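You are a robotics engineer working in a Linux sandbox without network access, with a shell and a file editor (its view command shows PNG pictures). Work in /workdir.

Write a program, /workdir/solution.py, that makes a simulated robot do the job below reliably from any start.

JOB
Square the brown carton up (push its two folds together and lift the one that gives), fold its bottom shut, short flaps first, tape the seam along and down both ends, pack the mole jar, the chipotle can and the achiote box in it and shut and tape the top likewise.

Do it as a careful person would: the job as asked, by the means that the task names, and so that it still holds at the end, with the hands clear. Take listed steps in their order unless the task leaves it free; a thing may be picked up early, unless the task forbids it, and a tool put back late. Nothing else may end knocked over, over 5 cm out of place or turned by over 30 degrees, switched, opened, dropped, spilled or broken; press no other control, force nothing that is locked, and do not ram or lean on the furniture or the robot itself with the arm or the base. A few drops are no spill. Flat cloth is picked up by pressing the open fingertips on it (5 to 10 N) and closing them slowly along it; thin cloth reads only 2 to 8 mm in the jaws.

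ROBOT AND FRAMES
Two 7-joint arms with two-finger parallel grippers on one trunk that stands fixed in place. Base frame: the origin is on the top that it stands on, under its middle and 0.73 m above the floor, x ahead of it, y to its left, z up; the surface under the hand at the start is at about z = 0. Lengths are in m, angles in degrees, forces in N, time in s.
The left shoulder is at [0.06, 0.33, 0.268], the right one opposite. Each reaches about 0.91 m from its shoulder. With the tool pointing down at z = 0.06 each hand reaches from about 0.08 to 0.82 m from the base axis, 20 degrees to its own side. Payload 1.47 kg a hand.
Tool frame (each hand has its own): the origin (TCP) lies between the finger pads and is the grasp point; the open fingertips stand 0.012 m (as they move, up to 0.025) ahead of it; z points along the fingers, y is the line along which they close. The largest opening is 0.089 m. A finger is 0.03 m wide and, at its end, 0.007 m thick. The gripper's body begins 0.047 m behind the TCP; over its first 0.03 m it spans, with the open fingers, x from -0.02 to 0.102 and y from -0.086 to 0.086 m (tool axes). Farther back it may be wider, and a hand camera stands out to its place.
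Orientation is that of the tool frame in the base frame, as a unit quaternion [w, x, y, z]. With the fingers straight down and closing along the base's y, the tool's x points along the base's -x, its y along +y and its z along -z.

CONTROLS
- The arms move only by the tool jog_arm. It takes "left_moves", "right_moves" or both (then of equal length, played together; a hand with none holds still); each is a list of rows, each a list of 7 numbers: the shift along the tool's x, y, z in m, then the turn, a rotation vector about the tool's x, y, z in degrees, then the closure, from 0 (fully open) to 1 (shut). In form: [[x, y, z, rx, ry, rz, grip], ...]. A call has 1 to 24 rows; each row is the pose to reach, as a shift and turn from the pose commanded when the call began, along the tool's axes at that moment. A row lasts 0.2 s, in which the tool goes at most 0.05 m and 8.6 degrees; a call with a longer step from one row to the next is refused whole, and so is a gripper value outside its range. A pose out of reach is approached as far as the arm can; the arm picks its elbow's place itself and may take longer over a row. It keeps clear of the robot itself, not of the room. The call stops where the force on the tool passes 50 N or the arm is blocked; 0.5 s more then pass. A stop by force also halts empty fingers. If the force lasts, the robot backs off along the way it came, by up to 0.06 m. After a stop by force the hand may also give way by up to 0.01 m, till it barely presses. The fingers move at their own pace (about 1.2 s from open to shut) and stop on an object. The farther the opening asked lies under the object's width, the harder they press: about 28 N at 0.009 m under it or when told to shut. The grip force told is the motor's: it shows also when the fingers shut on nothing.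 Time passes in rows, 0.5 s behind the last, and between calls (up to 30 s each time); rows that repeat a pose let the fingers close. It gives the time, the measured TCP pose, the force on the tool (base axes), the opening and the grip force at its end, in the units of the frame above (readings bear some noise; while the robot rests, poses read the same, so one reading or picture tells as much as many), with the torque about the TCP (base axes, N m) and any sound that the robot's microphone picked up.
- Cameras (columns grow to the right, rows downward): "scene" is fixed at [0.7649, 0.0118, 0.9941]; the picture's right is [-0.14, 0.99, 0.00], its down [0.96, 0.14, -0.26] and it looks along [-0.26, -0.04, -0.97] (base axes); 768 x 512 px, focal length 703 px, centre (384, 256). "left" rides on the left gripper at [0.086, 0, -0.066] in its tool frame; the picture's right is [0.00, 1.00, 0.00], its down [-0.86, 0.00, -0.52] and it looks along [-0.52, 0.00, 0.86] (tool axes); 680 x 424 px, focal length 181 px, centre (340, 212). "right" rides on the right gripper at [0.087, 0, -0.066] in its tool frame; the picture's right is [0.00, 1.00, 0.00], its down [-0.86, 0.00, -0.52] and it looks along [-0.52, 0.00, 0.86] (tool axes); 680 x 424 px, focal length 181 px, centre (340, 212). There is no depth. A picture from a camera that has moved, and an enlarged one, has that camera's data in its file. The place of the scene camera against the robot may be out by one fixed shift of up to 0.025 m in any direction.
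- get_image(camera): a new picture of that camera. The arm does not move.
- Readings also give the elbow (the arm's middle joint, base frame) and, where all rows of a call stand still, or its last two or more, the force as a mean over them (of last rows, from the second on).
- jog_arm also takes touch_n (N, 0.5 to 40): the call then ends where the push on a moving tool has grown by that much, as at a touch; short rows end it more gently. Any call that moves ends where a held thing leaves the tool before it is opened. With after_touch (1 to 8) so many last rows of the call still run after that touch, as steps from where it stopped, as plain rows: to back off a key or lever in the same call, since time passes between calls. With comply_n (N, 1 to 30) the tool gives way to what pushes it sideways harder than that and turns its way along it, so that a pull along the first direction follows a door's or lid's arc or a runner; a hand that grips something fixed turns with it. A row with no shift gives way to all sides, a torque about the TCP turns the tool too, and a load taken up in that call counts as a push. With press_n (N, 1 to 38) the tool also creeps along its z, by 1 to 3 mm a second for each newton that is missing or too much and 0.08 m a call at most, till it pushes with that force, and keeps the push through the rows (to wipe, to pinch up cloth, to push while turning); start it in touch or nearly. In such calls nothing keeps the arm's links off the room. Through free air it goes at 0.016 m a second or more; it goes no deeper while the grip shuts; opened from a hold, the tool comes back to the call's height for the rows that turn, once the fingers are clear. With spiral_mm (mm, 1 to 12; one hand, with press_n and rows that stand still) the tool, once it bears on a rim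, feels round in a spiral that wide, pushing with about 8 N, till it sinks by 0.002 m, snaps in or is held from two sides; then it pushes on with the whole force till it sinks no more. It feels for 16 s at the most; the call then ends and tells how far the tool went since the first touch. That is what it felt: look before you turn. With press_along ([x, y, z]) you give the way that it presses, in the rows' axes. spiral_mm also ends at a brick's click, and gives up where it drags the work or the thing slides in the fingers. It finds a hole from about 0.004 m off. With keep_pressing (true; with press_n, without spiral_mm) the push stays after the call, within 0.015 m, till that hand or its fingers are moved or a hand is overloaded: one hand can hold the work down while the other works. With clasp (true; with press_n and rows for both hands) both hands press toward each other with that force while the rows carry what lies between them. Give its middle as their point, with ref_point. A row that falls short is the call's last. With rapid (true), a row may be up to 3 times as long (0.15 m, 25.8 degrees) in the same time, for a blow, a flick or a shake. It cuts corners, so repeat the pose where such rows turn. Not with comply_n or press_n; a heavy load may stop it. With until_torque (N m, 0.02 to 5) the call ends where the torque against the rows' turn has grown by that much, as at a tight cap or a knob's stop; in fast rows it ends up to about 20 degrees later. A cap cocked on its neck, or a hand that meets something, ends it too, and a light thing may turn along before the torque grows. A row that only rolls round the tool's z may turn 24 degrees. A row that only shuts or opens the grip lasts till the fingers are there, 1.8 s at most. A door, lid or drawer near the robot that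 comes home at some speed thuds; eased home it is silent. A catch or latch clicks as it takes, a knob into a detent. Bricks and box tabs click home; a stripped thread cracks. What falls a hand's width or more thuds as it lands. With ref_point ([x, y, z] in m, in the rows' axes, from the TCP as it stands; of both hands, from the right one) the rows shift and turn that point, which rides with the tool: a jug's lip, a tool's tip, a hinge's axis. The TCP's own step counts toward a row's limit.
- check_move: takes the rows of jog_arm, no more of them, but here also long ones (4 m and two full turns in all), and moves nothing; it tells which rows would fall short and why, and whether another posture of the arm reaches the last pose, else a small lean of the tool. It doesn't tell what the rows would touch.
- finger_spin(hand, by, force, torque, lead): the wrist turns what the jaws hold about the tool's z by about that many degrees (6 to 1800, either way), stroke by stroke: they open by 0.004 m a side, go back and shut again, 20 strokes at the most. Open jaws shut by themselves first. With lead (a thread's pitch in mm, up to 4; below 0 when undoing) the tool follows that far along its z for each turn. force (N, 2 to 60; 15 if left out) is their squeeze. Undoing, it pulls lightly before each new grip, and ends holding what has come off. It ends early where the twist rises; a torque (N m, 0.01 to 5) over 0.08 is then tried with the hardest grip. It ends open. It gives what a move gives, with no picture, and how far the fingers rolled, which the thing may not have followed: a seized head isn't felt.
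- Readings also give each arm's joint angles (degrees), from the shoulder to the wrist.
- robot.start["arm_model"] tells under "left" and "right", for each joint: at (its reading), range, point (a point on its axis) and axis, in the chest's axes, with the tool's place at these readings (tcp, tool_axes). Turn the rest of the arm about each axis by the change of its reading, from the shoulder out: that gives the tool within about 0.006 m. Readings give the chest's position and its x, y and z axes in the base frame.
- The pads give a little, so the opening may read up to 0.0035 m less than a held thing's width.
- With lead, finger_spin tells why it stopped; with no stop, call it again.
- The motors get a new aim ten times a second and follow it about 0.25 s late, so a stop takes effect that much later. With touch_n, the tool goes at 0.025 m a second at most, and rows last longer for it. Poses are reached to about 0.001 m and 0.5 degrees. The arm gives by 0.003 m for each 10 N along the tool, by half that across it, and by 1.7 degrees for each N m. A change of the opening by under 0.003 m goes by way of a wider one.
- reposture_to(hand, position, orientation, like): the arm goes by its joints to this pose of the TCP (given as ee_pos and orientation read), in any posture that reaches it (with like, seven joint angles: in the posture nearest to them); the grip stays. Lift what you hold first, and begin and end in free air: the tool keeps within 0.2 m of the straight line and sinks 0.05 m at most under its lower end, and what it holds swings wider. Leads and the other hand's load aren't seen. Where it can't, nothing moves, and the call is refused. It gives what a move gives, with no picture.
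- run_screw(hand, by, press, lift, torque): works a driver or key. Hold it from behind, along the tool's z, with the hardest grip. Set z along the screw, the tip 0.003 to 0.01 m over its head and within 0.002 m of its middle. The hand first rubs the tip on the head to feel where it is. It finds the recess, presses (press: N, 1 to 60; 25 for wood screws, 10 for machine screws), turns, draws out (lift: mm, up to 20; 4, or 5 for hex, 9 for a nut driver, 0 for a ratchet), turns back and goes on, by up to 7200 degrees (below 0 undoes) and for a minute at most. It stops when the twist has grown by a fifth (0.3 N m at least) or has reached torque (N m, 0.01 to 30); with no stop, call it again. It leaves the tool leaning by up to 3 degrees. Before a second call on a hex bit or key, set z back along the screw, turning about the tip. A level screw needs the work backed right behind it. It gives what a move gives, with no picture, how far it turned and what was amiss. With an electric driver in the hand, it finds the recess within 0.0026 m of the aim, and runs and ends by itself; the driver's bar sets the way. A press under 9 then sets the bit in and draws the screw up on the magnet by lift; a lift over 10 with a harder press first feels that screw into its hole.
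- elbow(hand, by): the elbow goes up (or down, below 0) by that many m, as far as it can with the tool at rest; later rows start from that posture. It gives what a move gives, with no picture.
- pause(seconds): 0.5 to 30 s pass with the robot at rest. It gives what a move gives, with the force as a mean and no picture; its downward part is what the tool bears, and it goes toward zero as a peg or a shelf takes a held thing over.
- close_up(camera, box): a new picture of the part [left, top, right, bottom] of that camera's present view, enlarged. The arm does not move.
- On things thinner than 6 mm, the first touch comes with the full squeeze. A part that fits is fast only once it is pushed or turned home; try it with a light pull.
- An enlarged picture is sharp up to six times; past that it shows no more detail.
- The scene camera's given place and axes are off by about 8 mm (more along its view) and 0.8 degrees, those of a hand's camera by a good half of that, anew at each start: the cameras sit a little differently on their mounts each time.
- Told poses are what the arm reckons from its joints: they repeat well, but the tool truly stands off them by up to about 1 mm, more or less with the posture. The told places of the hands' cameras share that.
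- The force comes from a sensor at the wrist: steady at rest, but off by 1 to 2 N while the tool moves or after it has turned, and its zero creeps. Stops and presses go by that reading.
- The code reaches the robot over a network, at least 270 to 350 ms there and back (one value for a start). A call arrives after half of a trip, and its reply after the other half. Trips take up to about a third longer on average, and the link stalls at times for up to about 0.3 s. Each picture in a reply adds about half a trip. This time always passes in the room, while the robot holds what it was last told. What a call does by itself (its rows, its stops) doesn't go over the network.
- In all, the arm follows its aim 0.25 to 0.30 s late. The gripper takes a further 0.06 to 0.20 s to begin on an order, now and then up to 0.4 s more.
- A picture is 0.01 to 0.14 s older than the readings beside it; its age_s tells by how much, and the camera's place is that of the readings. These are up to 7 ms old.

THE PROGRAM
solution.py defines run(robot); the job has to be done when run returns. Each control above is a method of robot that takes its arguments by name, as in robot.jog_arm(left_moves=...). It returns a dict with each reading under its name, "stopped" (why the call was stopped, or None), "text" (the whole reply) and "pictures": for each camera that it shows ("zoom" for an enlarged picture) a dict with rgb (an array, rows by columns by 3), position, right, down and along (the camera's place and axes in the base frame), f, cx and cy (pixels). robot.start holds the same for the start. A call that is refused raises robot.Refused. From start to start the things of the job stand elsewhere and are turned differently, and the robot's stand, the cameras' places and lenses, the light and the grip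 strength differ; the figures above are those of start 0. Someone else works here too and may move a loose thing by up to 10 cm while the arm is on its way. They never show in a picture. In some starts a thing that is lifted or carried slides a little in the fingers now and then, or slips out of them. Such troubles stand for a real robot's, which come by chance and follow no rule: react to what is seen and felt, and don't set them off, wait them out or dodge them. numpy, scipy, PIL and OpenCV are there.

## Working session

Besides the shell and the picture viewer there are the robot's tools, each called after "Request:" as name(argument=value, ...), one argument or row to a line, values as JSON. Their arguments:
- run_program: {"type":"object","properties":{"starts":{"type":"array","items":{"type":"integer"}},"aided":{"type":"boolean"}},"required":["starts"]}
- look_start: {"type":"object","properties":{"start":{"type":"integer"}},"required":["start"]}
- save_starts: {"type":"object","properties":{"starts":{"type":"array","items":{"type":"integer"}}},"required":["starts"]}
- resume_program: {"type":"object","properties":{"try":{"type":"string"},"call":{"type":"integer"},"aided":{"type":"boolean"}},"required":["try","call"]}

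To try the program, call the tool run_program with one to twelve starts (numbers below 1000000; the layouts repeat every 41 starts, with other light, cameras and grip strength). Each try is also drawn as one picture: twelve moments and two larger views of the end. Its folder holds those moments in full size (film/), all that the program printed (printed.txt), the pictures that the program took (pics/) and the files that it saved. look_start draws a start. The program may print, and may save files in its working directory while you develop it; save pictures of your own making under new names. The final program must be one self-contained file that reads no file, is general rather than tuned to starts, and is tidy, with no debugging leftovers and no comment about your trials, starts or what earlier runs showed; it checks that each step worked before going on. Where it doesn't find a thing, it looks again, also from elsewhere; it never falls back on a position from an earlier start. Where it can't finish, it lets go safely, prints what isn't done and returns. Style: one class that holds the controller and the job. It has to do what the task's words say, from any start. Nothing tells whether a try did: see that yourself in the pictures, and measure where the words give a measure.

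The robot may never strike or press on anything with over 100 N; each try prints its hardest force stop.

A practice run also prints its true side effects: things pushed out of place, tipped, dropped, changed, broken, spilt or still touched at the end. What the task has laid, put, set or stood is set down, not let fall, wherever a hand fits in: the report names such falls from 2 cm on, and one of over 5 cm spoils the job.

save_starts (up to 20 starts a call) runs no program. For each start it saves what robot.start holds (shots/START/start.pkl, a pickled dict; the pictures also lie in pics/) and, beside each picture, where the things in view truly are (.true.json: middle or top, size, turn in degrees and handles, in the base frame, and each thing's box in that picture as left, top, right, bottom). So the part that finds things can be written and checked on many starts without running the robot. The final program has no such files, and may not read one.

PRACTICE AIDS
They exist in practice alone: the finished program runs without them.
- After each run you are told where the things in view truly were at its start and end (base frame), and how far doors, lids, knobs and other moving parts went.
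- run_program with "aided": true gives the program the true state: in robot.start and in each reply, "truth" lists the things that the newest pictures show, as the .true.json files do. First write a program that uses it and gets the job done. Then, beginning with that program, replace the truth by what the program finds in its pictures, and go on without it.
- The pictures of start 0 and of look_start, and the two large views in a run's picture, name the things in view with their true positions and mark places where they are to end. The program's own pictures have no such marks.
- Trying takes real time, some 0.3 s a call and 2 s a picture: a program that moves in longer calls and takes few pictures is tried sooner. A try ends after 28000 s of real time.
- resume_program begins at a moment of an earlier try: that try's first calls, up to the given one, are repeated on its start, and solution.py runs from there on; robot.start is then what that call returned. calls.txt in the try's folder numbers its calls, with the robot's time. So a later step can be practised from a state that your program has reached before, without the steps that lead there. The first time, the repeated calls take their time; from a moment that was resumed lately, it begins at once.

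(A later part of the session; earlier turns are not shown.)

```bash
cd /workdir && ls && wc -l src/*.py && cat src/d_find.py
```

```text
__pycache__
base.py
build.py
dev
drop.sh
exp.py
final_045.py
final_058.py
go.sh
last.sh
mont.py
pics
runs
shots
solution.py
src
src_039
src_041
src_046
src_055
src_058
src_064
src_067
start0
tab.py
  206 src/a_geom.py
  275 src/b_sight.py
  342 src/c_motion.py
  217 src/d_find.py
  592 src/e_job.py
  153 src/f_pack.py
 1785 total

    # ------------------------------------------------------------- finding

    def views(self, pictures):
        balls = [np.concatenate(part) for part in zip(*(self.standing(h) for h in HANDS))]
        return [View(picture, self.cameras[name], *balls) for name, picture in pictures.items()]

    def look(self, cameras=("scene", "left", "right")):
        return self.views({name: self.robot.get_image(camera=name)["pictures"][name] for name in cameras})

    def size(self):
        return np.ptp(SHAPES[self.form][0][0].reshape(-1, 3), axis=0)

    def outline(self, name):
        """Prisms that hold a thing."""
        if name == "tape gun":
            parts = slab(0.14, 0.03, 0, 0.048), slab(0.106, 0.12, 0, 0.058, HUB - 0.007 * Y), slab(0.08, 0.07, 0, 0.056, (0.21, -0.012, 0))
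            return [as_it_lies(part, self.lie) for part in parts]
        if name == "leaflet":
            return [slab(0.01, 0.42, 0, 0.3) @ LEAFLET_LEAN.T]
        if name in GOODS:
            return [slab(*GOODS[name][:2], 0, GOODS[name][2] + CARD)]
        if name == "carton" and self.form == "open":
            return SHAPES["open"][0][0]
        length, width, height = (0.3, 0.15, 0.014) if name == "tray" else self.size()
        return [slab(length, width, 0, height)]

    def note(self, name, pose):
        """Records where a thing is, also as an obstacle."""
        self.pose[name], self.things[name] = np.array(pose, float), []
        for prism in self.outline(name):
            corners = placed(prism, pose)
            R = frame(placed(prism[1, 0], pose[:3]) - placed(prism[0, 0], pose[:3]), corners[0, 0] - corners[0, 1])
            self.things[name].append(block(corners.mean((0, 1)), R, np.ptp(corners.reshape(-1, 3) @ R, axis=0)))

    def hide(self, views, name):
        for view in views:
            for prism in self.outline(name):
                view.hide(placed(prism * (1.03, 1.03, 1), self.pose[name]))

    def spy(self, views, name, *ranges):
        """Looks for a thing in the views and records it. Tells whether it is there."""
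        found = []
        for form in {"carton": [self.form], "tape gun": LIES}.get(name, [name]):
            pose = search(views, SHAPES[form], *ranges)
            self.report(name, pose, quality(views, SHAPES[form], pose))  # DEV
            if quality(views, SHAPES[form], pose) > LEAST_QUALITY.get(name if name == "carton" else form, 0.15):
                found.append((likeness(views, SHAPES[form], pose[None])[0], form, pose))
                if form == name:
                    break
        if not found:
            return False
        _, form, pose = max(found)
        if name == "tape gun":
            self.lie = form
        self.note(name, pose)
        return True

    def spy_near(self, views, name, reach, pose):
        if name == "carton":
            bulk = [block((*pose[:2], self.size()[2] / 2), rot(UP, pose[2]), self.size())]
            for view in views:  # from close by, a flap that stands a little askew would count for too much
                view.trust *= np.clip(gap_to_blocks(view.place[None], 0, bulk) / 0.35, 0.05, 1) ** 2
            slant = [(-30, 90, 15)] if self.form == "lying tube" else []
            return self.spy(views, name, *around(pose, reach, 0.04, 24 if reach < 0.2 else 84, 12), *slant)
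        if name == "tape gun":
            hub = search(views, [(drum(0.037, 0.053, 0.055), "some red", 1)], *around(placed(HUB, pose), reach + 0.05, 0.025))
            return self.spy(views, name, *around((*hub[:2], pose[2]), 0.14, 0.02, 180, 10))
        return self.spy(views, name, *around(pose, reach, 0.02, 60 * (name == "achiote box"), 60))

    def find(self, name, cameras=("scene", "left", "right")):
        """Looks for a thing near its last place and, if it is not there, all round from above."""
        for reach in (0.12, 0.4):
            views = self.look(cameras)
            for other in self.pose if name != "carton" else ():
                if other == "carton" or reach > 0.2 and other not in (name, "tray"):
                    self.hide(views, other)
            if self.spy_near(views, name, reach, self.pose[name]):
                return views
            if reach < 0.2:
                self.stand_back()
                cameras = self.cameras
        raise Trouble(f"the {name} is not to be seen as it should be")

    def near_side(self, hand):
        """How near to the robot a hand can stay, clear of the leaflet."""
        return max(self.arm[hand].points[0, 0] + 0.44, self.pose.get("leaflet", [0.4])[0] + 0.15)

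    def stand_back(self):
        """Takes the free hands up to where their cameras overlook the table: after each failure to other places."""
        apart, rise = ((0.24, 0), (0.34, 0.04), (0.16, 0.07))[self.failures % 3]
        height, ahead = (0.24, 0) if self.form == "flat" and not self.failures else (0.33 + rise, 0.5)
        free = [h for h in HANDS if h not in self.held and not (self.holding_down and h == "left")]
        if free:
            self.reach([{h: (vec(self.near_side(h), -0.08 + apart * SIDE[h], height), frame(ahead * X - UP, X), 0.0) for h in free}])

    def fence(self, spare=(-0.01, -0.01)):
        """Keeps the arms from what may stand beside and behind the things on the table, beyond this much room to the right and left."""
        sides = [middle[1] + s * np.abs(R[1]) @ half for name, blocks in self.things.items()
                 if name in ("tape gun", "tray") for middle, R, half in blocks for s in (-1, 1)]
        right, left = self.free = min([self.free[0]] + [y - spare[0] for y in sides]), max([self.free[1]] + [y + spare[1] for y in sides])
        back = min(-0.2, *(arm.points[0, 0] - 0.18 for arm in self.arm.values()))
        self.things["table"] = [block((0.4, 0, -0.05), np.eye(3), (2, 2, 0.1))]
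        self.things["room"] = [block((0.3, right - 0.1, 0.5), np.eye(3), (2, 0.2, 2)),
                               block((0.3, left + 0.5, 0.07), np.eye(3), (1.4, 1, 0.2)),
                               block((0.3, left + 0.56, 0.1), np.eye(3), (1.4, 1, 0.28)),
                               block((0, 0, 0.5), np.eye(3), (0.08, 0.08, 1)),
                               block((back - 0.1, 0, 0.5), np.eye(3), (0.2, 3, 2))]

    def spy_flat(self, views):
        """Finds the flat carton and learns from it how each camera shows colours."""
        for view in views:
            table = view.sample(mesh((0.3, 0.7, 0.02), (-0.55, 0.4, 0.02), 0))
            if np.isfinite(table).any():
                view.camera.brown[:2] += np.nanpercentile(table, 40, 0)[:2] + (0.19, 0.24)
        if not self.spy(views, "carton", (0.3, 0.8, 0.03), (-0.4, 0.4, 0.03), (6, 180, 12)):
            return False
        for view in views:
            card = view.sample(placed(mesh((-0.17, 0.17, 0.02), (-0.1, 0.1, 0.02), 0.01), self.pose["carton"]))
            if np.isfinite(card).mean() > 0.2:
                view.camera.brown += np.nanmedian(card, 0)
        return True

    def survey(self):
        """Finds everything on the table, from two sides, and calibrates the cameras on the flat carton."""
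        board = (0.2, 0.55, 0.03), (-0.3, 0.3, 0.033), (-48, 49, 12)
        pictures = {name: self.robot.get_image(camera=name)["pictures"][name] for name in self.cameras} \
            if self.things else self.robot.start["pictures"]
        first, views = self.views(pictures), self.views(pictures)
        if self.spy_flat(views):
            self.hide(views, "carton")
        self.spy(views, "leaflet", *board)
        self.fence()
        self.stand_back()
        views = self.look()
        if not self.spy_flat(views):
            raise Trouble("the flat carton is not to be seen")
        pose = calibrate(views + [v for v in first if v.camera.trust == 1], self.pose["carton"])
        # The slot between the upper flaps lies toward the fold that stays on the table.
        slots = [np.nansum([np.nanmean(np.min(view.sample(placed(mesh((s - 0.012, s + 0.0121, 0.002), (-0.095, 0.1, 0.19), 0.012), pose))
                                              .reshape(2, -1, 3)[..., 2], 1)) for view in views])
                 for s in ((SHORT - LONG) / 2, (LONG - SHORT) / 2)]
        self.note("carton", pose + (0, 0, 180 * (slots[1] < slots[0] - 0.3)))
        self.report("carton", self.pose["carton"], slots[0] - slots[1])  # DEV
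        self.table_end = pose[0] + 0.04
        self.hide(views, "carton")
        if self.spy(views, "leaflet", *board):
            self.hide(views, "leaflet")
        else:
            raise Trouble("the leaflet is not to be seen")
        goods = list(GOODS)[::1 if self.failures == 2 else -1]
        for name, beside in zip(["tape gun", *goods], [None, None, *goods]):
            if not (beside and self.spy_near(views, name, 0.16, self.pose[beside]) or self.spy_near(views, name, 0.56, vec(0.45, 0, 180))):
                raise Trouble(f"the {name} is not to be seen")
            self.hide(views, name)
        self.spy(views, "tray", *around(np.median([self.pose[name] for name in GOODS], 0), 0.04, 0.008, 88, 4))
        self.fence((0.09, 0.02))

    def approach(self, name, way, options=(None,), cameras=("scene", "left", "right")):
        """Brings the hands to the start of way(pose, option) and looks again. Gives the steps and the option that suits."""
        for _ in range(4):
            was = self.pose[name]
            option = self.choose(partial(way, was), options(was) if callable(options) else options,
                                 (name, "table", "tray" * (name in GOODS)), first=2 if name in GOODS else None)[0]
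            self.reach(way(was, option))
            start = dict(self.aim)
            self.find(name, cameras)
            steps = way(self.pose[name], option)
            if all(steps_between(start[h], steps[0][h], 0.03, 12) == 1 and self.aim[h] is start[h] for h in steps[0]):
                self.move(steps[:1])
                return steps, option
        raise Trouble(f"the {name} does not stay in its place")

    def off_leaflet(self, pose, margin=0.015):
        """The carton's pose, moved out as far as it takes to keep its foot off the leaflet."""
        foot, out, _ = axes_of(self.pose["leaflet"])
        short = margin - ((placed(slab(*self.size()[:2], 0, 0), pose) - foot) @ out).min()
        return pose + max(short, 0) * out

    def rim(self, pose):
        """Points round the carton's foot."""
        corners = slab(*self.size()[:2], 0.006, 0)[0]
        return placed(np.concatenate([np.linspace(a, b, 16) for a, b in zip(corners, np.roll(corners, 1, 0))]), pose)

    def crowding(self, pose):
        """By how much the carton would stand too near to other things or too far out."""
        return max(pose[0] - self.table_end, 0) + sum(
            max(room - gap_to_blocks(self.rim(pose), 0, self.things.get(name, [])), 0)
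            for name, room in (("tape gun", 0.09), ("tray", 0.04), *((name, 0.1) for name in GOODS)))

    def best_place(self, headings, *needs):
        """A pose for the carton in which the hands have room for each (way, options) that is needed, and its mark.

        For taping, its right end should be well back from the table's edge, so that the gun cannot fall to the floor."""
        def cost(pose):
            far = max(norm(pose[:2] - arm.points[0, :2]) for arm in self.arm.values())
            out = pose[0] + 0.45 * abs(cos(pose[2])) if headings is TAPING else 0
            return abs(far - 0.58) + 0.2 * abs(pose[1]) + 3 * self.crowding(pose) + out

        now, places = self.pose["carton"], []
        for (rank, turn), y, margin in product(enumerate(headings), np.arange(-0.21, 0.1, 0.03), (0.015, 0.04, 0.075, 0.11)):
            pose = self.off_leaflet(vec(0.43 + margin, y, now[2] + wrap(turn - now[2], 180)), margin)
            places.append((cost(pose) + 0.012 * rank, pose))
        if self.form != "lying tube" and min(abs(wrap(turn - now[2], 180)) for turn in headings) < 6:
            places.append((cost(now) - 0.07, now))
        places = [pose for _, pose in sorted(places, key=lambda p: p[0])]
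        best, choice = -np.inf, None
        for pose in places[:130] if headings is TAPING else places[:9] + places[9:60:3]:
            self.note("carton", pose)
            mark = self.least_mark([(partial(way, pose), options) for way, options in needs], best)
            if mark > best:
                best, choice = mark, pose
            if best > (0.4 if headings is TAPING else 0.5):
                break
        self.note("carton", now)
        if best < 0.4: print("place", round(best, 2), choice)  # DEV
        return choice.copy(), best
```

```bash
cd /workdir && sed -n 1,330p src/e_job.py
```

```text
    # ------------------------------------------------------------ handling

    def come_down(self, step, newtons=4):
        if not self.move([step], step=0.01, turn=3, touch_n=newtons):
            raise Trouble("a hand has come down on something")

    def squeeze(self):
        """How hard the hands press toward each other."""
        return (self.force("left") - self.force("right")) @ unit(self.aim["left"][0] - self.aim["right"][0]) / 2

    def take(self, hand, name, way, options=(None,)):
        """Grips a thing and gives the option that suits.

        way(pose, option) gives the grasp and the poses that the arm should be able to go on to."""
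        def steps(pose, option):
            path = way(pose, option)
            return [{hand: w} for w in (moved(path[0], 0.09 * UP), *path)]

        (_, low, *_), option = self.approach(name, steps, options, ("scene", hand))
        if not self.move([low], step=0.01, touch_n=4):
            if norm(self.aim[hand][0] - low[hand][0]) > 0.008:
                raise Trouble(f"the fingers do not get round the {name}")
            self.shift(hand, 0.007 * UP)
        self.grip(hand, 1.0)
        if not -0.006 < self.width(hand) - WIDTHS[name] < 0.008:
            self.grip(hand, low[hand][2])
            raise Trouble(f"the fingers have missed the {name}")
        home = self.home.get(name, [self.pose[name]])[0]
        self.home[name] = home, way(home, option)[0]
        self.held[hand] = name
        del self.things[name]
        return option

    def release(self, hand, pose, grip):
        """Lets go of a thing that now has this pose, and lifts the hand off it."""
        name = self.held.pop(hand)
        self.grip(hand, grip)
        self.shift(hand, 0.1 * UP)
        self.note(name, pose)

    def set_down(self, hand, pose, low):
        """Sets what a hand holds down in a pose, for which the hand's own is low."""
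        self.reach([{hand: moved(low, rise * UP, 1.0)} for rise in (0.1, 0)])
        self.go(hand, moved(low, 0.06 * UP, 1.0), step=0.02)
        self.go(hand, moved(low, 0, 1.0), step=0.005, touch_n=8)
        self.release(hand, pose, low[2])

    def put_back(self, hand):
        """Sets what a hand holds down where it was first taken from."""
        name = self.held[hand]
        self.set_down(hand, *self.home[name])
        del self.home[name]

    def slide(self, name, way, options, newtons):
        """Presses the right hand's fingertips on a thing and slides it over the table. way(pose, option) gives their first and last pose."""
        def steps(pose, option):
            first, last = way(pose, option)
            return [{"right": w} for w in (moved(first, (0.18 - first[0][2]) * UP), moved(first, 0.01 * UP), last)]

        _, low, end = self.approach(name, steps, options)[0]
        self.come_down(low)
        if not self.press("right", -UP, newtons, self.force("right"), 0.0005, 0.025):
            raise Trouble(f"the fingertips have missed the {name}")
        self.go("right", moved(end["right"], (self.aim["right"][0] - end["right"][0]) * UP), step=0.008, turn=2, touch_n=14)
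        self.shift("right", 0.08 * UP)

    # ------------------------------------------------------------ squaring

    def fold_step(self, pose, angle, gap=0.0, rise=0.0, sink=0.0, seat=0.0):
        """Both hands at the two folds of a carton that lies on a long wall with this pose and stands open by this angle.

        Each has an edge of a fingertip in the groove of its fold, or stands a gap off it.
        rise lifts both hands, sink lowers the one at the upper fold and seat the one on the table."""
        middle, along, _ = axes_of(pose)
        lifter = "left" if along[1] > 0 else "right"
        lean = np.interp(angle, (60, 88), (7, 26))
        low = middle - (LONG / 2 + gap + CARD * sin(angle)) * along + (0.03 * sin(lean) + rise - seat) * UP
        high = middle + (LONG / 2 + SHORT * cos(angle) + gap) * along + (CARD + SHORT * sin(angle) + rise - sink) * UP
        half, tip = fingertip(0.75)
        R = frame(-UP * cos(22) - along * sin(22), np.cross(along, UP) * SIDE[lifter])
        return {lifter: (high - R @ vec(0, -SIDE[lifter] * half, tip), R, 0.75), OTHER[lifter]: poke(low, -along, lean, edge=-0.015)}

    @staticmethod
    def lower_wall(pose):
        """The pose of the wall on which a flat or half-open carton lies, and how far it stands open."""
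        angle = 90 - pose[3] if len(pose) > 3 else 2.0
        return vec(*placed(-SHORT / 2 * cos(angle) * X, pose[:3])[:2], pose[2]), angle

    def make_room(self):
        """Slides the flat carton aside if the fingers have no room at its folds."""
        def room(pose):
            step = self.fold_step(*self.lower_wall(pose), gap=0.012)
            return min(gap_to_blocks(self.rim(pose), 0, self.blocks(("carton", "table"))),
                       *(self.hand_gap(h, [step[h]], ("carton", "table")) for h in HANDS))

        def way(pose, goal):
            return [poke(placed(vec(-0.02, 0, 0.014), p), axes_of(p)[2], 0, 0.0) for p in (pose, goal)]

        now = self.pose["carton"]
        print("room", room(now))  # DEV
        if room(now) > 0.004:
            return
        changes = [vec(x, y, turn) for x in (-0.04, -0.02, 0, 0.02) for y in np.arange(-0.075, 0.08, 0.015) for turn in range(-16, 17, 8)]
        goal = now + max(changes, key=lambda c: min(room(now + c), 0.014) - 0.08 * norm(c * (1, 1, 0.004)))
        print("drag", goal - now, room(goal))  # DEV
        self.slide("carton", way, [goal], 7)
        self.note("carton", goal)

    def raising(self, pose, end):
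        """Steps that come down at the folds and open the carton till it lies square with the pose end."""
        wall, start = self.lower_wall(pose)
        steps = [self.fold_step(wall, start, 0.012, 0.13), self.fold_step(wall, start, 0.012, 0.002)]
        for share in np.linspace(0.05, 1, 14):
            angle = start + (88 - start) * share
            steps.append(self.fold_step(wall + (end - wall) * share ** 2, angle, np.interp(angle, (8, 45, 88), (-0.014, -0.004, 0.0))))
        return steps

    def raise_walls(self):
        """Pushes the two folds together and lifts the one that gives, till the carton lies square."""
        form, self.form = self.form, "lying tube"
        end = self.best_place(TIPPING, *self.clasp_needs(partial(self.tipping, *self.tips()[0])))[0]
        self.form = form
        self.note("carton", self.pose["carton"])
        steps = self.approach("carton", self.raising, [end])[0]
        wall, start = self.lower_wall(self.pose["carton"])
        self.move([self.fold_step(wall, start, 0.012, 0.025)])
        self.come_down(steps[1], 5)
        rest, flat = self.squeeze(), start < 10

        def push(way, least, **options):
            if not self.move(way, **options):
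                self.move([self.fold_step(wall, start, -0.007), steps[1]], step=0.012)
                raise Trouble("the fold does not give")
            if flat and self.squeeze() - rest < least:
                raise Trouble("a finger has come off its fold")

        push([self.fold_step(wall, start, gap, seat=0.001) for gap in (0.007, -0.007)], 3, step=0.004)
        if flat:
            push([self.fold_step(wall, 7, gap, seat=0.001) for gap in (-0.014, -0.02 - 0.002 * self.failures)], 12, step=0.003)
            self.show("pushed")  # DEV
        del self.things["carton"]
        push(steps[3:9], 2, step=0.012, touch_n=12)
        push(steps[9:], -np.inf, step=0.012)
        self.form = "lying tube"
        self.note("carton", (*end, 0))
        self.show("up")  # DEV

    def crease_folds(self, overbend):
        """Bends the lying carton past square by its upper fold, so that it springs back to square."""
        wall = self.pose["carton"][:3]
        lifter, stay = self.fold_step(wall, 90)

        def bent(angle):
            return self.fold_step(wall, angle, (CARD - 0.005 * cos(angle)) / sin(angle), sink=np.interp(angle, (90, 125), (0.009, 0.006)))[lifter]

        self.go(lifter, bent(90), step=0.002)
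        self.show("press")  # DEV
        out, inward = -axes_of(wall)[1], min(self.near_side(stay) - self.aim[stay][0][0], 0) * X
        if not self.go(stay, poke(self.aim[stay][0] + 0.08 * UP + 0.06 * out + 0.7 * inward, out, 16),
                       poke(self.aim[stay][0] + 0.22 * UP + 0.11 * out + inward, out, 8)):
            raise Trouble("a hand does not get out of the way")
        self.go(lifter, *map(bent, np.linspace(90, overbend, 8)), step=0.012)
        self.call("pause", seconds=10)
        self.show("bent")  # DEV
        self.go(lifter, *map(bent, np.linspace(overbend, 90, 8)), step=0.012)
        self.show("back")  # DEV
        self.shift(lifter, 0.05 * UP + 0.02 * axes_of(wall)[1], step=0.01)

    def square(self):
        if self.failures:
            self.form = "lying tube"
            self.find("carton")
            if self.pose["carton"][3] > 81:
                self.form = "flat"
                self.note("carton", self.pose["carton"][:3])
        if self.form == "flat":
            self.make_room()
        self.raise_walls()
        self.crease_folds(145 + 2 * self.failures)
        self.find("carton")
        if abs(self.pose["carton"][3]) > 9:
            raise Trouble("the carton does not stay square")

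    # ------------------------------------------------- turning with two hands

    @staticmethod
    def clasp_way(course, hand, pose, style):
        """One hand's steps to come down beside the carton, clasp it, take it along a course and let go.

        course(pose) gives its track of (middle, heading, roll), the half of its length and the tool's least lean."""
        track, half, lean = course(pose)

        def step(point, turn, roll, gap, rise=0.0):
            along = rot(UP, turn) @ X
            return {hand: poke(point + SIDE[hand] * (half + gap) * along + rise * UP, SIDE[hand] * along,
                               lean + style[1], 0.5, rot(along, -roll - style[0]), -0.015)}

        return ([step(*track[0], 0.03, 0.05), step(*track[0], 0.016)] + [step(*w, -0.008) for w in track]
                + [step(*track[-1], 0.02), step(*track[-1], 0.035, 0.05)])

    def clasp_needs(self, course):
        return [(partial(self.clasp_way, course, hand), STYLES) for hand in HANDS]

    def carry(self, course, form, goal):
        """Clasps the carton between both hands and takes it along a course, at whose end it has this form and pose."""
        def way(pose, styles):
            return [{**left, **right} for left, right in zip(*(self.clasp_way(course, h, pose, s) for h, s in zip(HANDS, styles)))]

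        def options(pose):
            return [[self.choose(partial(one, pose), styles)[0] for one, styles in self.clasp_needs(course)]]

        steps, option = self.approach("carton", way, options)
        self.come_down(steps[1])
        rest = self.squeeze()
        try:
            self.move(steps[2:3], step=0.005)
            print("clasp", option, round(self.squeeze() - rest, 1))  # DEV
            if self.squeeze() - rest < 3:
                raise Trouble("the hands have missed the carton")
            del self.things["carton"]
            there = self.move(steps[3:-3], step=0.02, turn=5)
            if not there and steps_between(self.aim["left"], steps[-3]["left"], 0.02, 5) > 3:
                self.move([{h: moved(self.aim[h], -0.005 * UP) for h in HANDS}], step=0.002)
                raise Trouble("the carton was stopped on its way")
            self.form = form
            self.note("carton", goal)
            self.move(steps[-3:-2], step=0.002)
            self.show("carried %.1f" % (self.squeeze() - rest))  # DEV
        finally:
            apart = unit((self.aim["left"][0] - self.aim["right"][0]) * (1, 1, 0))
            self.move([{h: moved(self.aim[h], 0.028 * SIDE[h] * apart) for h in HANDS}], step=0.008)
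            self.move([{h: moved(self.aim[h], 0.015 * SIDE[h] * apart + 0.05 * UP) for h in HANDS}])

    def tips(self):
        """The three quarter turns: which way round, the carton's half depth and height before, and where it is clasped."""
        return ((np.sign(sin(self.pose["carton"][2])), TUBE, FLANK, (0, 0.006)),
                (-1, FLANK, TALL / 2, (0, 0.035)), (-1, TALL / 2, FLANK, (-0.024, 0)))

    @staticmethod
    def tipping(way_round, depth, height, hold, pose):
        """The course of a quarter turn about the carton's length: its far side goes up if way_round is 1, down if it is -1.

        hold is where the hands clasp its ends: away from the robot and up, from their middle."""
        (middle, along, across), track = axes_of(pose, left=True), []
        for share, rise in ((0, 0), *((s, 0.008) for s in np.linspace(0, 1, 10)), (1, 0.001)):
            angle = 90 * share * way_round
            point = middle + (height * cos(angle) + depth * abs(sin(angle)) + rise) * UP
            track.append((point + rot(along, -angle) @ (hold[0] * across + hold[1] * UP), heading(along), angle - 45 * way_round))
        return track, END, 29 + abs(sum(pose[3:]))

    def tip_over(self, number, form):
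        if self.form != form:
            if number:
                self.set_for(TIPPING, *(need for tip in self.tips()[number:] for need in self.clasp_needs(partial(self.tipping, *tip))))
            self.carry(partial(self.tipping, *self.tips()[number]), form, self.pose["carton"][:3])
        self.upright = number == 2
        self.find("carton")

    def swivel(self, goal):
        """Turns and shifts the carton on the table to this pose, in as many holds as it takes."""
        height, lean = {"tube": (0.15, 28), "low": (0.075, 16), "lying": (0.14, 16), "open": (0.075, 28), "tall": (0.155, 16)}[self.form]

        def course(skew, end, pose):
            track = [(self.off_leaflet(pose + (end - pose) * share, 0.012) if share else pose, rise)
                     for share, rise in ((0, 0), *((s, 0.005) for s in np.linspace(0, 1, 9)), (1, 0))]
            return [(vec(*p[:2], height + rise), p[2] + skew, 0) for p, rise in track], self.size()[int(abs(wrap(skew, 180)) > 45)] / 2, lean

        if (goal == self.pose["carton"]).all():
            return
        for _ in range(6):
            now = self.pose["carton"]
            lead = np.clip(goal[2] - now[2], -16, 16) / 2
            skew = 90 + wrap(now[2] - 90 + lead, 90) - lead - now[2]  # from the seam to the line between the hands
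            last, end, best = abs(goal[2] + skew - 90) < 50, self.off_leaflet(goal), -np.inf
            for x, aside in product((goal[0], 0.5, min(goal[0] + 0.04, self.table_end)), (0, 0.04, -0.04)) if not last else ():
                stop = self.off_leaflet(vec(x, goal[1] + aside, 90 + 45 * np.sign(lead) - skew))
                if aside and gap_to_blocks(self.rim(stop), 0, self.blocks(("carton", "table", "leaflet"))) < 0.025:
                    continue
                holds = (now, partial(course, skew, stop)), (stop, partial(course, skew - 90 * np.sign(lead), stop + (0, 0, lead)))
                mark = self.least_mark([(partial(way, pose), styles) for pose, hold in holds for way, styles in self.clasp_needs(hold)], best)
                if mark > best:
                    best, end = mark, stop
                if best > 0.3:
                    break
            self.carry(partial(course, skew, end), self.form, end)
            if last:
                return
        raise Trouble("the carton does not turn")

    def set_for(self, headings, *needs):
        """Moves the carton, if need be, to where the hands have room for what is needed."""
        self.swivel(self.best_place(headings, *needs)[0])

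    # ------------------------------------------------------------- folding

    def deck(self):
        """The height of the side that is being shut."""
        return LOW if self.upright else TALL

    def short_flap_way(self, start, end, radius, pose, roll):
        middle, along, across = axes_of(pose, left=True)

        def step(angle, off=0.0, rise=0.0):
            edge, lean = 0.015 if angle > 75 else -0.015, np.interp(angle, (0, 65), (2, 15))
            out = END - CARD / 2 - (radius - edge) * sin(angle) + (CARD / 2 + off) * cos(angle)
            up = self.deck() - 0.006 + (radius - edge) * cos(angle) + (CARD / 2 + off) * sin(angle) + rise
            point = middle + sin(roll) * (0.1 * across + 0.006 * UP) + up * UP
            return {h: poke(point + SIDE[h] * out * along, SIDE[h] * along, lean, 1.0, rot(along, -roll), edge) for h in HANDS}

        return [step(start, 0.022, 0.05), step(start, 0.018), *map(step, np.linspace(start, end, 11)), step(110), step(90), step(80, 0, 0.1)]

    def bend_short_flaps(self, start, end, radius, seconds):
        """Takes both short flaps from one angle to another with the fingertips, holds them there and lets go."""
        steps = self.approach("carton", partial(self.short_flap_way, start, end, radius), (0, 12, 24))[0]
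        self.come_down(steps[1], 6)
        bent = self.move(steps[2:-3], step=0.006, touch_n=14)
        self.call("pause", seconds=seconds if bent else 0.5)
        pushes = {h: self.force(h) for h in HANDS}
        self.show("shorts")  # DEV
        if not bent:
            raise Trouble("something is in the way of a short flap")
        self.move(steps[-3:], step=0.015)
        self.call("pause", seconds=0.5)
        self.show("shorts %.1f %.1f" % tuple(norm(pushes[h] - self.force(h)) for h in HANDS))  # DEV
        if min(norm(pushes[h] - self.force(h)) for h in HANDS) < 0.8:
            raise Trouble("a hand has missed its short flap")
        self.form = "low trough" if self.upright else "tall trough"

    def fold_short_flaps(self):
```

```bash
cd /workdir && sed -n 330,700p src/e_job.py
```

```text
    def fold_short_flaps(self):
        """Folds the short flaps in, then creases them so far that they spring back to level."""
        if "trough" not in self.form:
            self.bend_short_flaps(0, 115, 0.062, 1)
        self.bend_short_flaps(65, 150, 0.076, 15)

    def hold_pose(self, pose, rise=0.0, opened=1.0):
        """The left hand with a finger on each long flap or, before it has opened, with both on the far one."""
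        middle, along, across = axes_of(pose, left=True)
        point = middle + 0.05 * along + 0.03 * (1 - opened) * across + (self.deck() + rise) * UP
        return poke(point, along, 42, 1 - 0.7 * opened, edge=0.015)

    def long_flap_way(self, pose, _=None):
        middle, along, across = axes_of(pose, left=True)

        def step(angle, off=0.0, rise=0.0):
            off += CARD / 2 + 0.007 * cos(angle)
            radius = np.interp(angle, (30, 90), (0.064, 0.057))
            out, up = FLANK - CARD / 2 - radius * sin(angle) + off * cos(angle), radius * cos(angle) + off * sin(angle) + rise
            return {h: poke(middle + s * along + SIDE[h] * out * across + (self.deck() - CARD / 2 + up) * UP, SIDE[h] * along, 42, edge=0.015)
                    for h, s in zip(HANDS, (0.05, -0.004))}

        return [step(0, 0.03, 0.05), step(0, 0.022)] + [step(a, -0.004 * sin(a)) for a in range(0, 91, 10)]

    def fold_long_flaps(self):
        """Bends both long flaps in and leaves the left hand holding them down."""
        steps = self.approach("carton", self.long_flap_way)[0]
        pose = self.pose["carton"]
        self.come_down(steps[1])
        if not self.move(steps[2:], step=0.008, touch_n=18):
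            self.show("jam")  # DEV
            self.move(steps[4::-1], step=0.015)
            self.bend_short_flaps(65, 155, 0.076, 30)
            raise Trouble("the long flaps catch on the short ones")
        self.show("longs")  # DEV
        self.form = "low" if self.upright else "tall"
        self.note("carton", pose)
        along = axes_of(pose, left=True)[1]
        for opened in (0.25, 0.5, 0.75, 1):
            place, R, grip = self.hold_pose(pose, 0.003 * opened - 0.001, opened)
            self.go("left", (place, rot(along, 5) @ R, grip))
        self.go("left", self.hold_pose(pose, -0.007), step=0.002, turn=2)
        self.holding_down = True
        self.shift("right", 0.02 * UP, step=0.005)
        self.shift("right", 0.04 * UP - 0.03 * along)
        if not 4 < self.force("left")[2] < 25:
            self.let_go()
            raise Trouble("the left hand does not hold the long flaps down")
        self.show("held")  # DEV

    def hold_down(self):
        self.approach("carton", lambda pose, _: [{"left": self.hold_pose(pose, rise)} for rise in (0.08, 0)])
        self.come_down({"left": self.hold_pose(self.pose["carton"], 0.012)}, 5)
        if self.go("left", self.hold_pose(self.pose["carton"], -0.01), step=0.004, touch_n=5):
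            raise Trouble("the left hand has missed the carton")
        self.go("left", self.hold_pose(self.pose["carton"], -0.007), step=0.003)
        self.holding_down = True

    def let_go(self):
        along = axes_of(self.pose["carton"], left=True)[1]
        self.holding_down = False
        self.go("left", moved(self.aim["left"], 0.025 * UP), moved(self.aim["left"], 0.08 * UP + 0.1 * along + 0.05 * X + 0.05 * Y))

    # -------------------------------------------------------------- taping

    def gun_grasp(self, pose, tilt, onward=False):
        """The hand at the gun's handle with a tilt, lifting it and, if onward, going straight on to lay a strip."""
        place = placed(as_it_lies(vec(GUN_GRIP - 0.02 * (self.lie == "upside down"), 0, 0.029), self.lie), pose) + 0.008 * UP
        way = [(place + rise * UP, frame(-UP, -axes_of(pose)[1]) @ rot(Y, -tilt), 0.35) for rise in (0, 0.08)]
        return way + onward * [step["right"] for step in self.strip_way(self.pose["carton"])]

    def hold_for_gun(self, holds, enough):
        """The first of the holds (tilt, onward) that suits the gun where it lies, and its mark."""
        return self.choose(self.gun_way, holds, ("tape gun", "carton", "table"), enough=enough)

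    def gun_way(self, hold):
        return [{"right": w} for w in self.gun_grasp(self.pose["tape gun"], *hold)]

    @staticmethod
    def somersault(pose, _=None):
        """The way of a hand that takes the gun by its handle's end, swings it through below and lays it on its other side."""
        track = ((-0.03, 0, 0.027, 0, 0), (0.02, 0, 0.32, 0, 0), (0.05, -0.008, 0.33, 60, 12), (0.05, -0.008, 0.29, 60, 12),
                 *((0.29 * cos(a) - 0.03 - a / 2500, 0.06 * cos(a) - 0.03, 0.29 * sin(a) + 0.037 * cos(a), 8 + 0.85 * a, 12)
                   for a in (60, 45, 30, 15, 0)))
        return [(placed(vec(*place), pose), rot(UP, turn) @ frame(-UP, -axes_of(pose)[1]) @ rot(Y, lean), 0.35) for *place, lean, turn in track]

    def fetch_gun(self):
        """Moves the fallen gun to where there is room to work with it."""
        spots = [vec(x, self.home["tape gun"][0][1] + y, 180) for x in (0.58, 0.63, 0.68) for y in (0, -0.04, 0.04)]
        spot = self.choose(lambda pose: [{"right": w} for w in self.somersault(pose)], spots, ("tape gun", "table"))[0]
        self.take_gun(CARRYING)
        self.set_down("right", spot, self.gun_grasp(spot, self.gun_tilt)[0])

    def gun_astray(self, points):
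        """How far these points of the gun lie from their place."""
        return norm(placed(points, self.pose["tape gun"]) - placed(points, self.home["tape gun"][0])).max()

    def right_the_gun(self):
        """Looks how the fallen gun lies, draws it into reach and turns it the right way up."""
        def push(pose, lean):
            return [{"right": poke(placed(vec(HUB[0], y, z), pose), X, lean)} for y, z in ((0.07, 0.17), (0.06, 0.085), (-0.03, 0.085))]

        def draw_in(pose, option):
            top = placed(as_it_lies(HUB + 0.029 * UP, self.lie), pose) + 0.029 * UP
            by = (placed(HUB, self.home["tape gun"][0]) - top) * (1, 1, 0)
            return [poke(top + s * unit(by), rot(UP, option[0]) @ X, option[1], 0.45, edge=-0.015) for s in (0, min(norm(by), 0.18))]

        for _ in range(6):
            self.stand_back()
            self.find("tape gun")
            self.fence()
            if self.lie == "on edge":
                steps = self.approach("tape gun", push, (0, -20), ("scene", "right"))[0]
                self.come_down(steps[1])
                self.move(steps[2:], step=0.005, touch_n=6)
                self.shift("right", 0.08 * UP)
            elif self.gun_astray(HUB) > 0.04 and self.hold_for_gun(CARRYING, 0.2)[1] < 0.2:
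                self.slide("tape gun", draw_in, list(product((0, 40, -40), (0, -15, -30))), 11)
            elif self.lie == "upside down":
                self.fetch_gun()
                self.take("right", "tape gun", self.somersault)
                self.go("right", *(moved(w, 0, 1.0) for w in self.somersault(self.pose["tape gun"])), step=0.015, turn=5)
                self.release("right", vec(*placed(0.22 * X, self.pose["tape gun"])[:2], 12), 0.35)
            else:
                return
        raise Trouble("the tape gun does not lie the right way up")

    def on_gun(self, point):
        """Where a point of the held gun is."""
        place, axes = self.measured("right")
        return place + axes @ rot(Y, self.gun_tilt) @ point

    def handle_width(self):
        """How wide the gun's red handle looks to the hand that holds it; this changes if it tilts in the fingers."""
        picture = self.robot.get_image(camera="right")["pictures"]["right"]
        view = View(picture, self.cameras["right"], np.zeros((0, 3)), np.zeros(0))
        u, v = view.project(self.on_gun(vec(0.07, 0, -0.009)))[0].astype(int)
        return (view.colour("red")[v - 15:v + 15, u - 80:u + 80] > 0).sum(1).mean()

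    def take_gun(self, holds):
        """Lifts the gun off the table and tells how wide its handle looked when it was gripped."""
        self.gun_tilt, _ = self.take("right", "tape gun", lambda pose, hold: self.gun_grasp(pose, *hold),
                                     lambda _: self.hold_for_gun(holds, 0.22)[:1])
        gripped = self.handle_width()
        self.shift("right", 0.08 * UP, step=0.012)
        return gripped

    def return_gun(self):
        """Lays the gun back in its place, also if it has fallen."""
        if "tape gun" in self.home and not self.held:
            self.right_the_gun()
            if self.gun_astray(vec(0 * HUB, 2 * HUB)) > 0.02:
                self.take_gun(CARRYING)
        if self.held:
            self.put_back("right")

    def bring_gun(self):
        """Brings the gun to the start of a strip, and looks how it then lies in the fingers."""
        self.gun_tilt = self.taping_tilt
        gripped = self.take_gun([(self.gun_tilt, True)] + [(tilt, False) for tilt in TAPING_TILTS if tilt <= self.gun_tilt])
        self.reach(self.strip_way(self.pose["carton"]))
        tilt = (43 - 1.25 * self.gun_tilt) * (self.handle_width() / max(gripped, 1) - 1.015)
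        print("handle %.1f" % tilt)  # DEV
        if abs(tilt) > 8:
            raise Trouble("the tape gun has slid in the fingers")
        self.gun_tilt += tilt

    def roller_at(self, along_seam, height, pose=None):
        """The right hand with the gun upright and its roller at this place over the carton's middle line."""
        middle, along, across = axes_of(self.pose["carton"] if pose is None else pose, left=True)
        R = rot(across, 8) @ frame(across, UP)
        return middle + along_seam * along + (self.deck() + height) * UP - R @ ROLLER, R @ rot(Y, -self.gun_tilt), 1.0

    def strip_way(self, pose, _=None):
        wall, low = -END - ROLLER_RADIUS, -0.05 if self.upright else -0.056
        track = (wall - 0.04, low), (wall - 0.005, low), (wall, 0.02), (0.035, 0.012), (0.045, 0.055), (wall - 0.045, 0.05)
        return [{"right": self.roller_at(*w, pose)} for w in track + track[:1]]

    def roll(self, by, press, newtons, rest, give, most):
        """Presses the roller on the carton and rolls it on, as long as the carton is not pushed away."""
        if not self.press("right", press, newtons, rest, give, most):
            raise Trouble("the roller does not bear on the carton")
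        self.shift("right", by, step=0.0045)
        print("roll", (self.force("right") - rest).round(1), len(self.sounds))  # DEV
        if (rest - self.force("right")) @ unit(by) > 4:
            self.shift("right", -0.01 * unit(by) - 0.01 * press)
            raise Trouble("the roller has caught on something")

    def lay_strip(self):
        """Rolls tape up the carton's right end and along the seam to past its middle, and draws the gun off."""
        (middle, along, _), steps = axes_of(self.pose["carton"], left=True), self.strip_way(self.pose["carton"])
        rest, self.sounds = self.force("right"), []
        self.move(steps[1:2], step=0.015)
        for most in (0.04, 0.006):
            self.roll((0.0195 if self.upright else 0.0225) * UP, along, 5.1, rest, 0.002, most)
        self.press("right", along, 5.1, rest, 0.002, 0.006)
        wall = (self.on_gun(ROLLER) - middle) @ along
        print("wall", wall + END + ROLLER_RADIUS)  # DEV
        hop = (-0.006, -0.008), (0, 0.026), (0.024, 0.025), (0.028, 0.017)
        self.go("right", *(self.roller_at(wall + on, height) for on, height in hop), step=0.012)
        self.roll(0.04 * along, -UP, 7, rest, 0.0006, 0.035)
        if "rip" not in self.sounds:
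            raise Trouble("no tape comes off the roll")
        self.let_go()
        for _ in range(2):
            self.roll(0.05 * along, -UP, 7, rest, 0.0006, 0.01)
        self.new_strip = True
        self.move(steps[-3:], step=0.03)

    def face_the_end(self):
        """Takes the right hand to where its camera sees the carton's right end and its seam."""
        def way(roll):
            middle, along, _ = axes_of(self.pose["carton"], left=True)
            return [{"right": poke(middle - (END + 0.03) * along + (self.deck() + 0.05) * UP, -along, 12, 0.0, rot(along, -roll))}]

        self.reach(way(self.choose(way, ROLLS, ("carton",))[0]))

    def check_strip(self):
        """Looks whether the tape's colour shows all along the strip, on both sides of the seam."""
        self.face_the_end()
        views = self.find("carton")
        middle, along, across = axes_of(self.pose["carton"], left=True)
        wall = [middle - END * along + (self.deck() - down) * UP for down in (0.05, 0.032, 0.012)]
        top = [middle + s * along + self.deck() * UP for s in np.arange(-0.112, 0.015, 0.02)]
        points, shows = np.array(wall + top)[:, None, None] + vec((-0.012, -0.042), (0.012, 0.042))[..., None] * across, 0
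        for view in views:
            tones = np.mean([view.sample(points + d * across) for d in (-0.003, 0, 0.003)], 0)
            contrast = np.nan_to_num(np.abs(tones[:, :, 0] - tones[:, :, 1])[..., :2].sum(-1))
            contrast[:len(wall)] *= (view.place - middle) @ along < -END - 0.03
            shows = np.maximum(shows, contrast)
        print("tape", np.int32(100 * shows.min(1)))  # DEV
        self.new_strip = False
        if shows.min() < 0.09:
            raise Trouble("the tape has not stuck all along")

    def tape_half(self):
        if not self.new_strip:
            self.return_gun()
            if self.holding_down:
                self.face_the_end()
                self.find("carton")
            else:
                self.hold_down()
            self.bring_gun()
            self.lay_strip()
        self.return_gun()
        self.check_strip()
        self.taped_at = self.pose["carton"][2]

    def set_for_tape(self, near, *needs):
        """Sets the carton for a strip, if possible where the gun has a straight way to it; near picks which way round."""
        self.gun_tilt = self.taping_tilt = self.hold_for_gun([(tilt, False) for tilt in TAPING_TILTS], 0.42)[0][0]
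        goal, mark = self.best_place(TAPING, (lambda _, hold: self.gun_way(hold)[1:], [(self.gun_tilt, True)]), *needs)
        if mark < 0.25:
            goal = self.best_place(TAPING, (self.strip_way, [None]), *needs)[0]
        self.swivel(goal + (0, 0, 180 * round((near - goal[2]) / 180)))

    def face_the_gun(self):
        self.set_for_tape(self.pose["carton"][2], (self.long_flap_way, [None]), (partial(self.short_flap_way, 0, 150, 0.07), (0, 12, 24)))

    def turn_round(self):
        self.set_for_tape(self.taped_at - 180)
```

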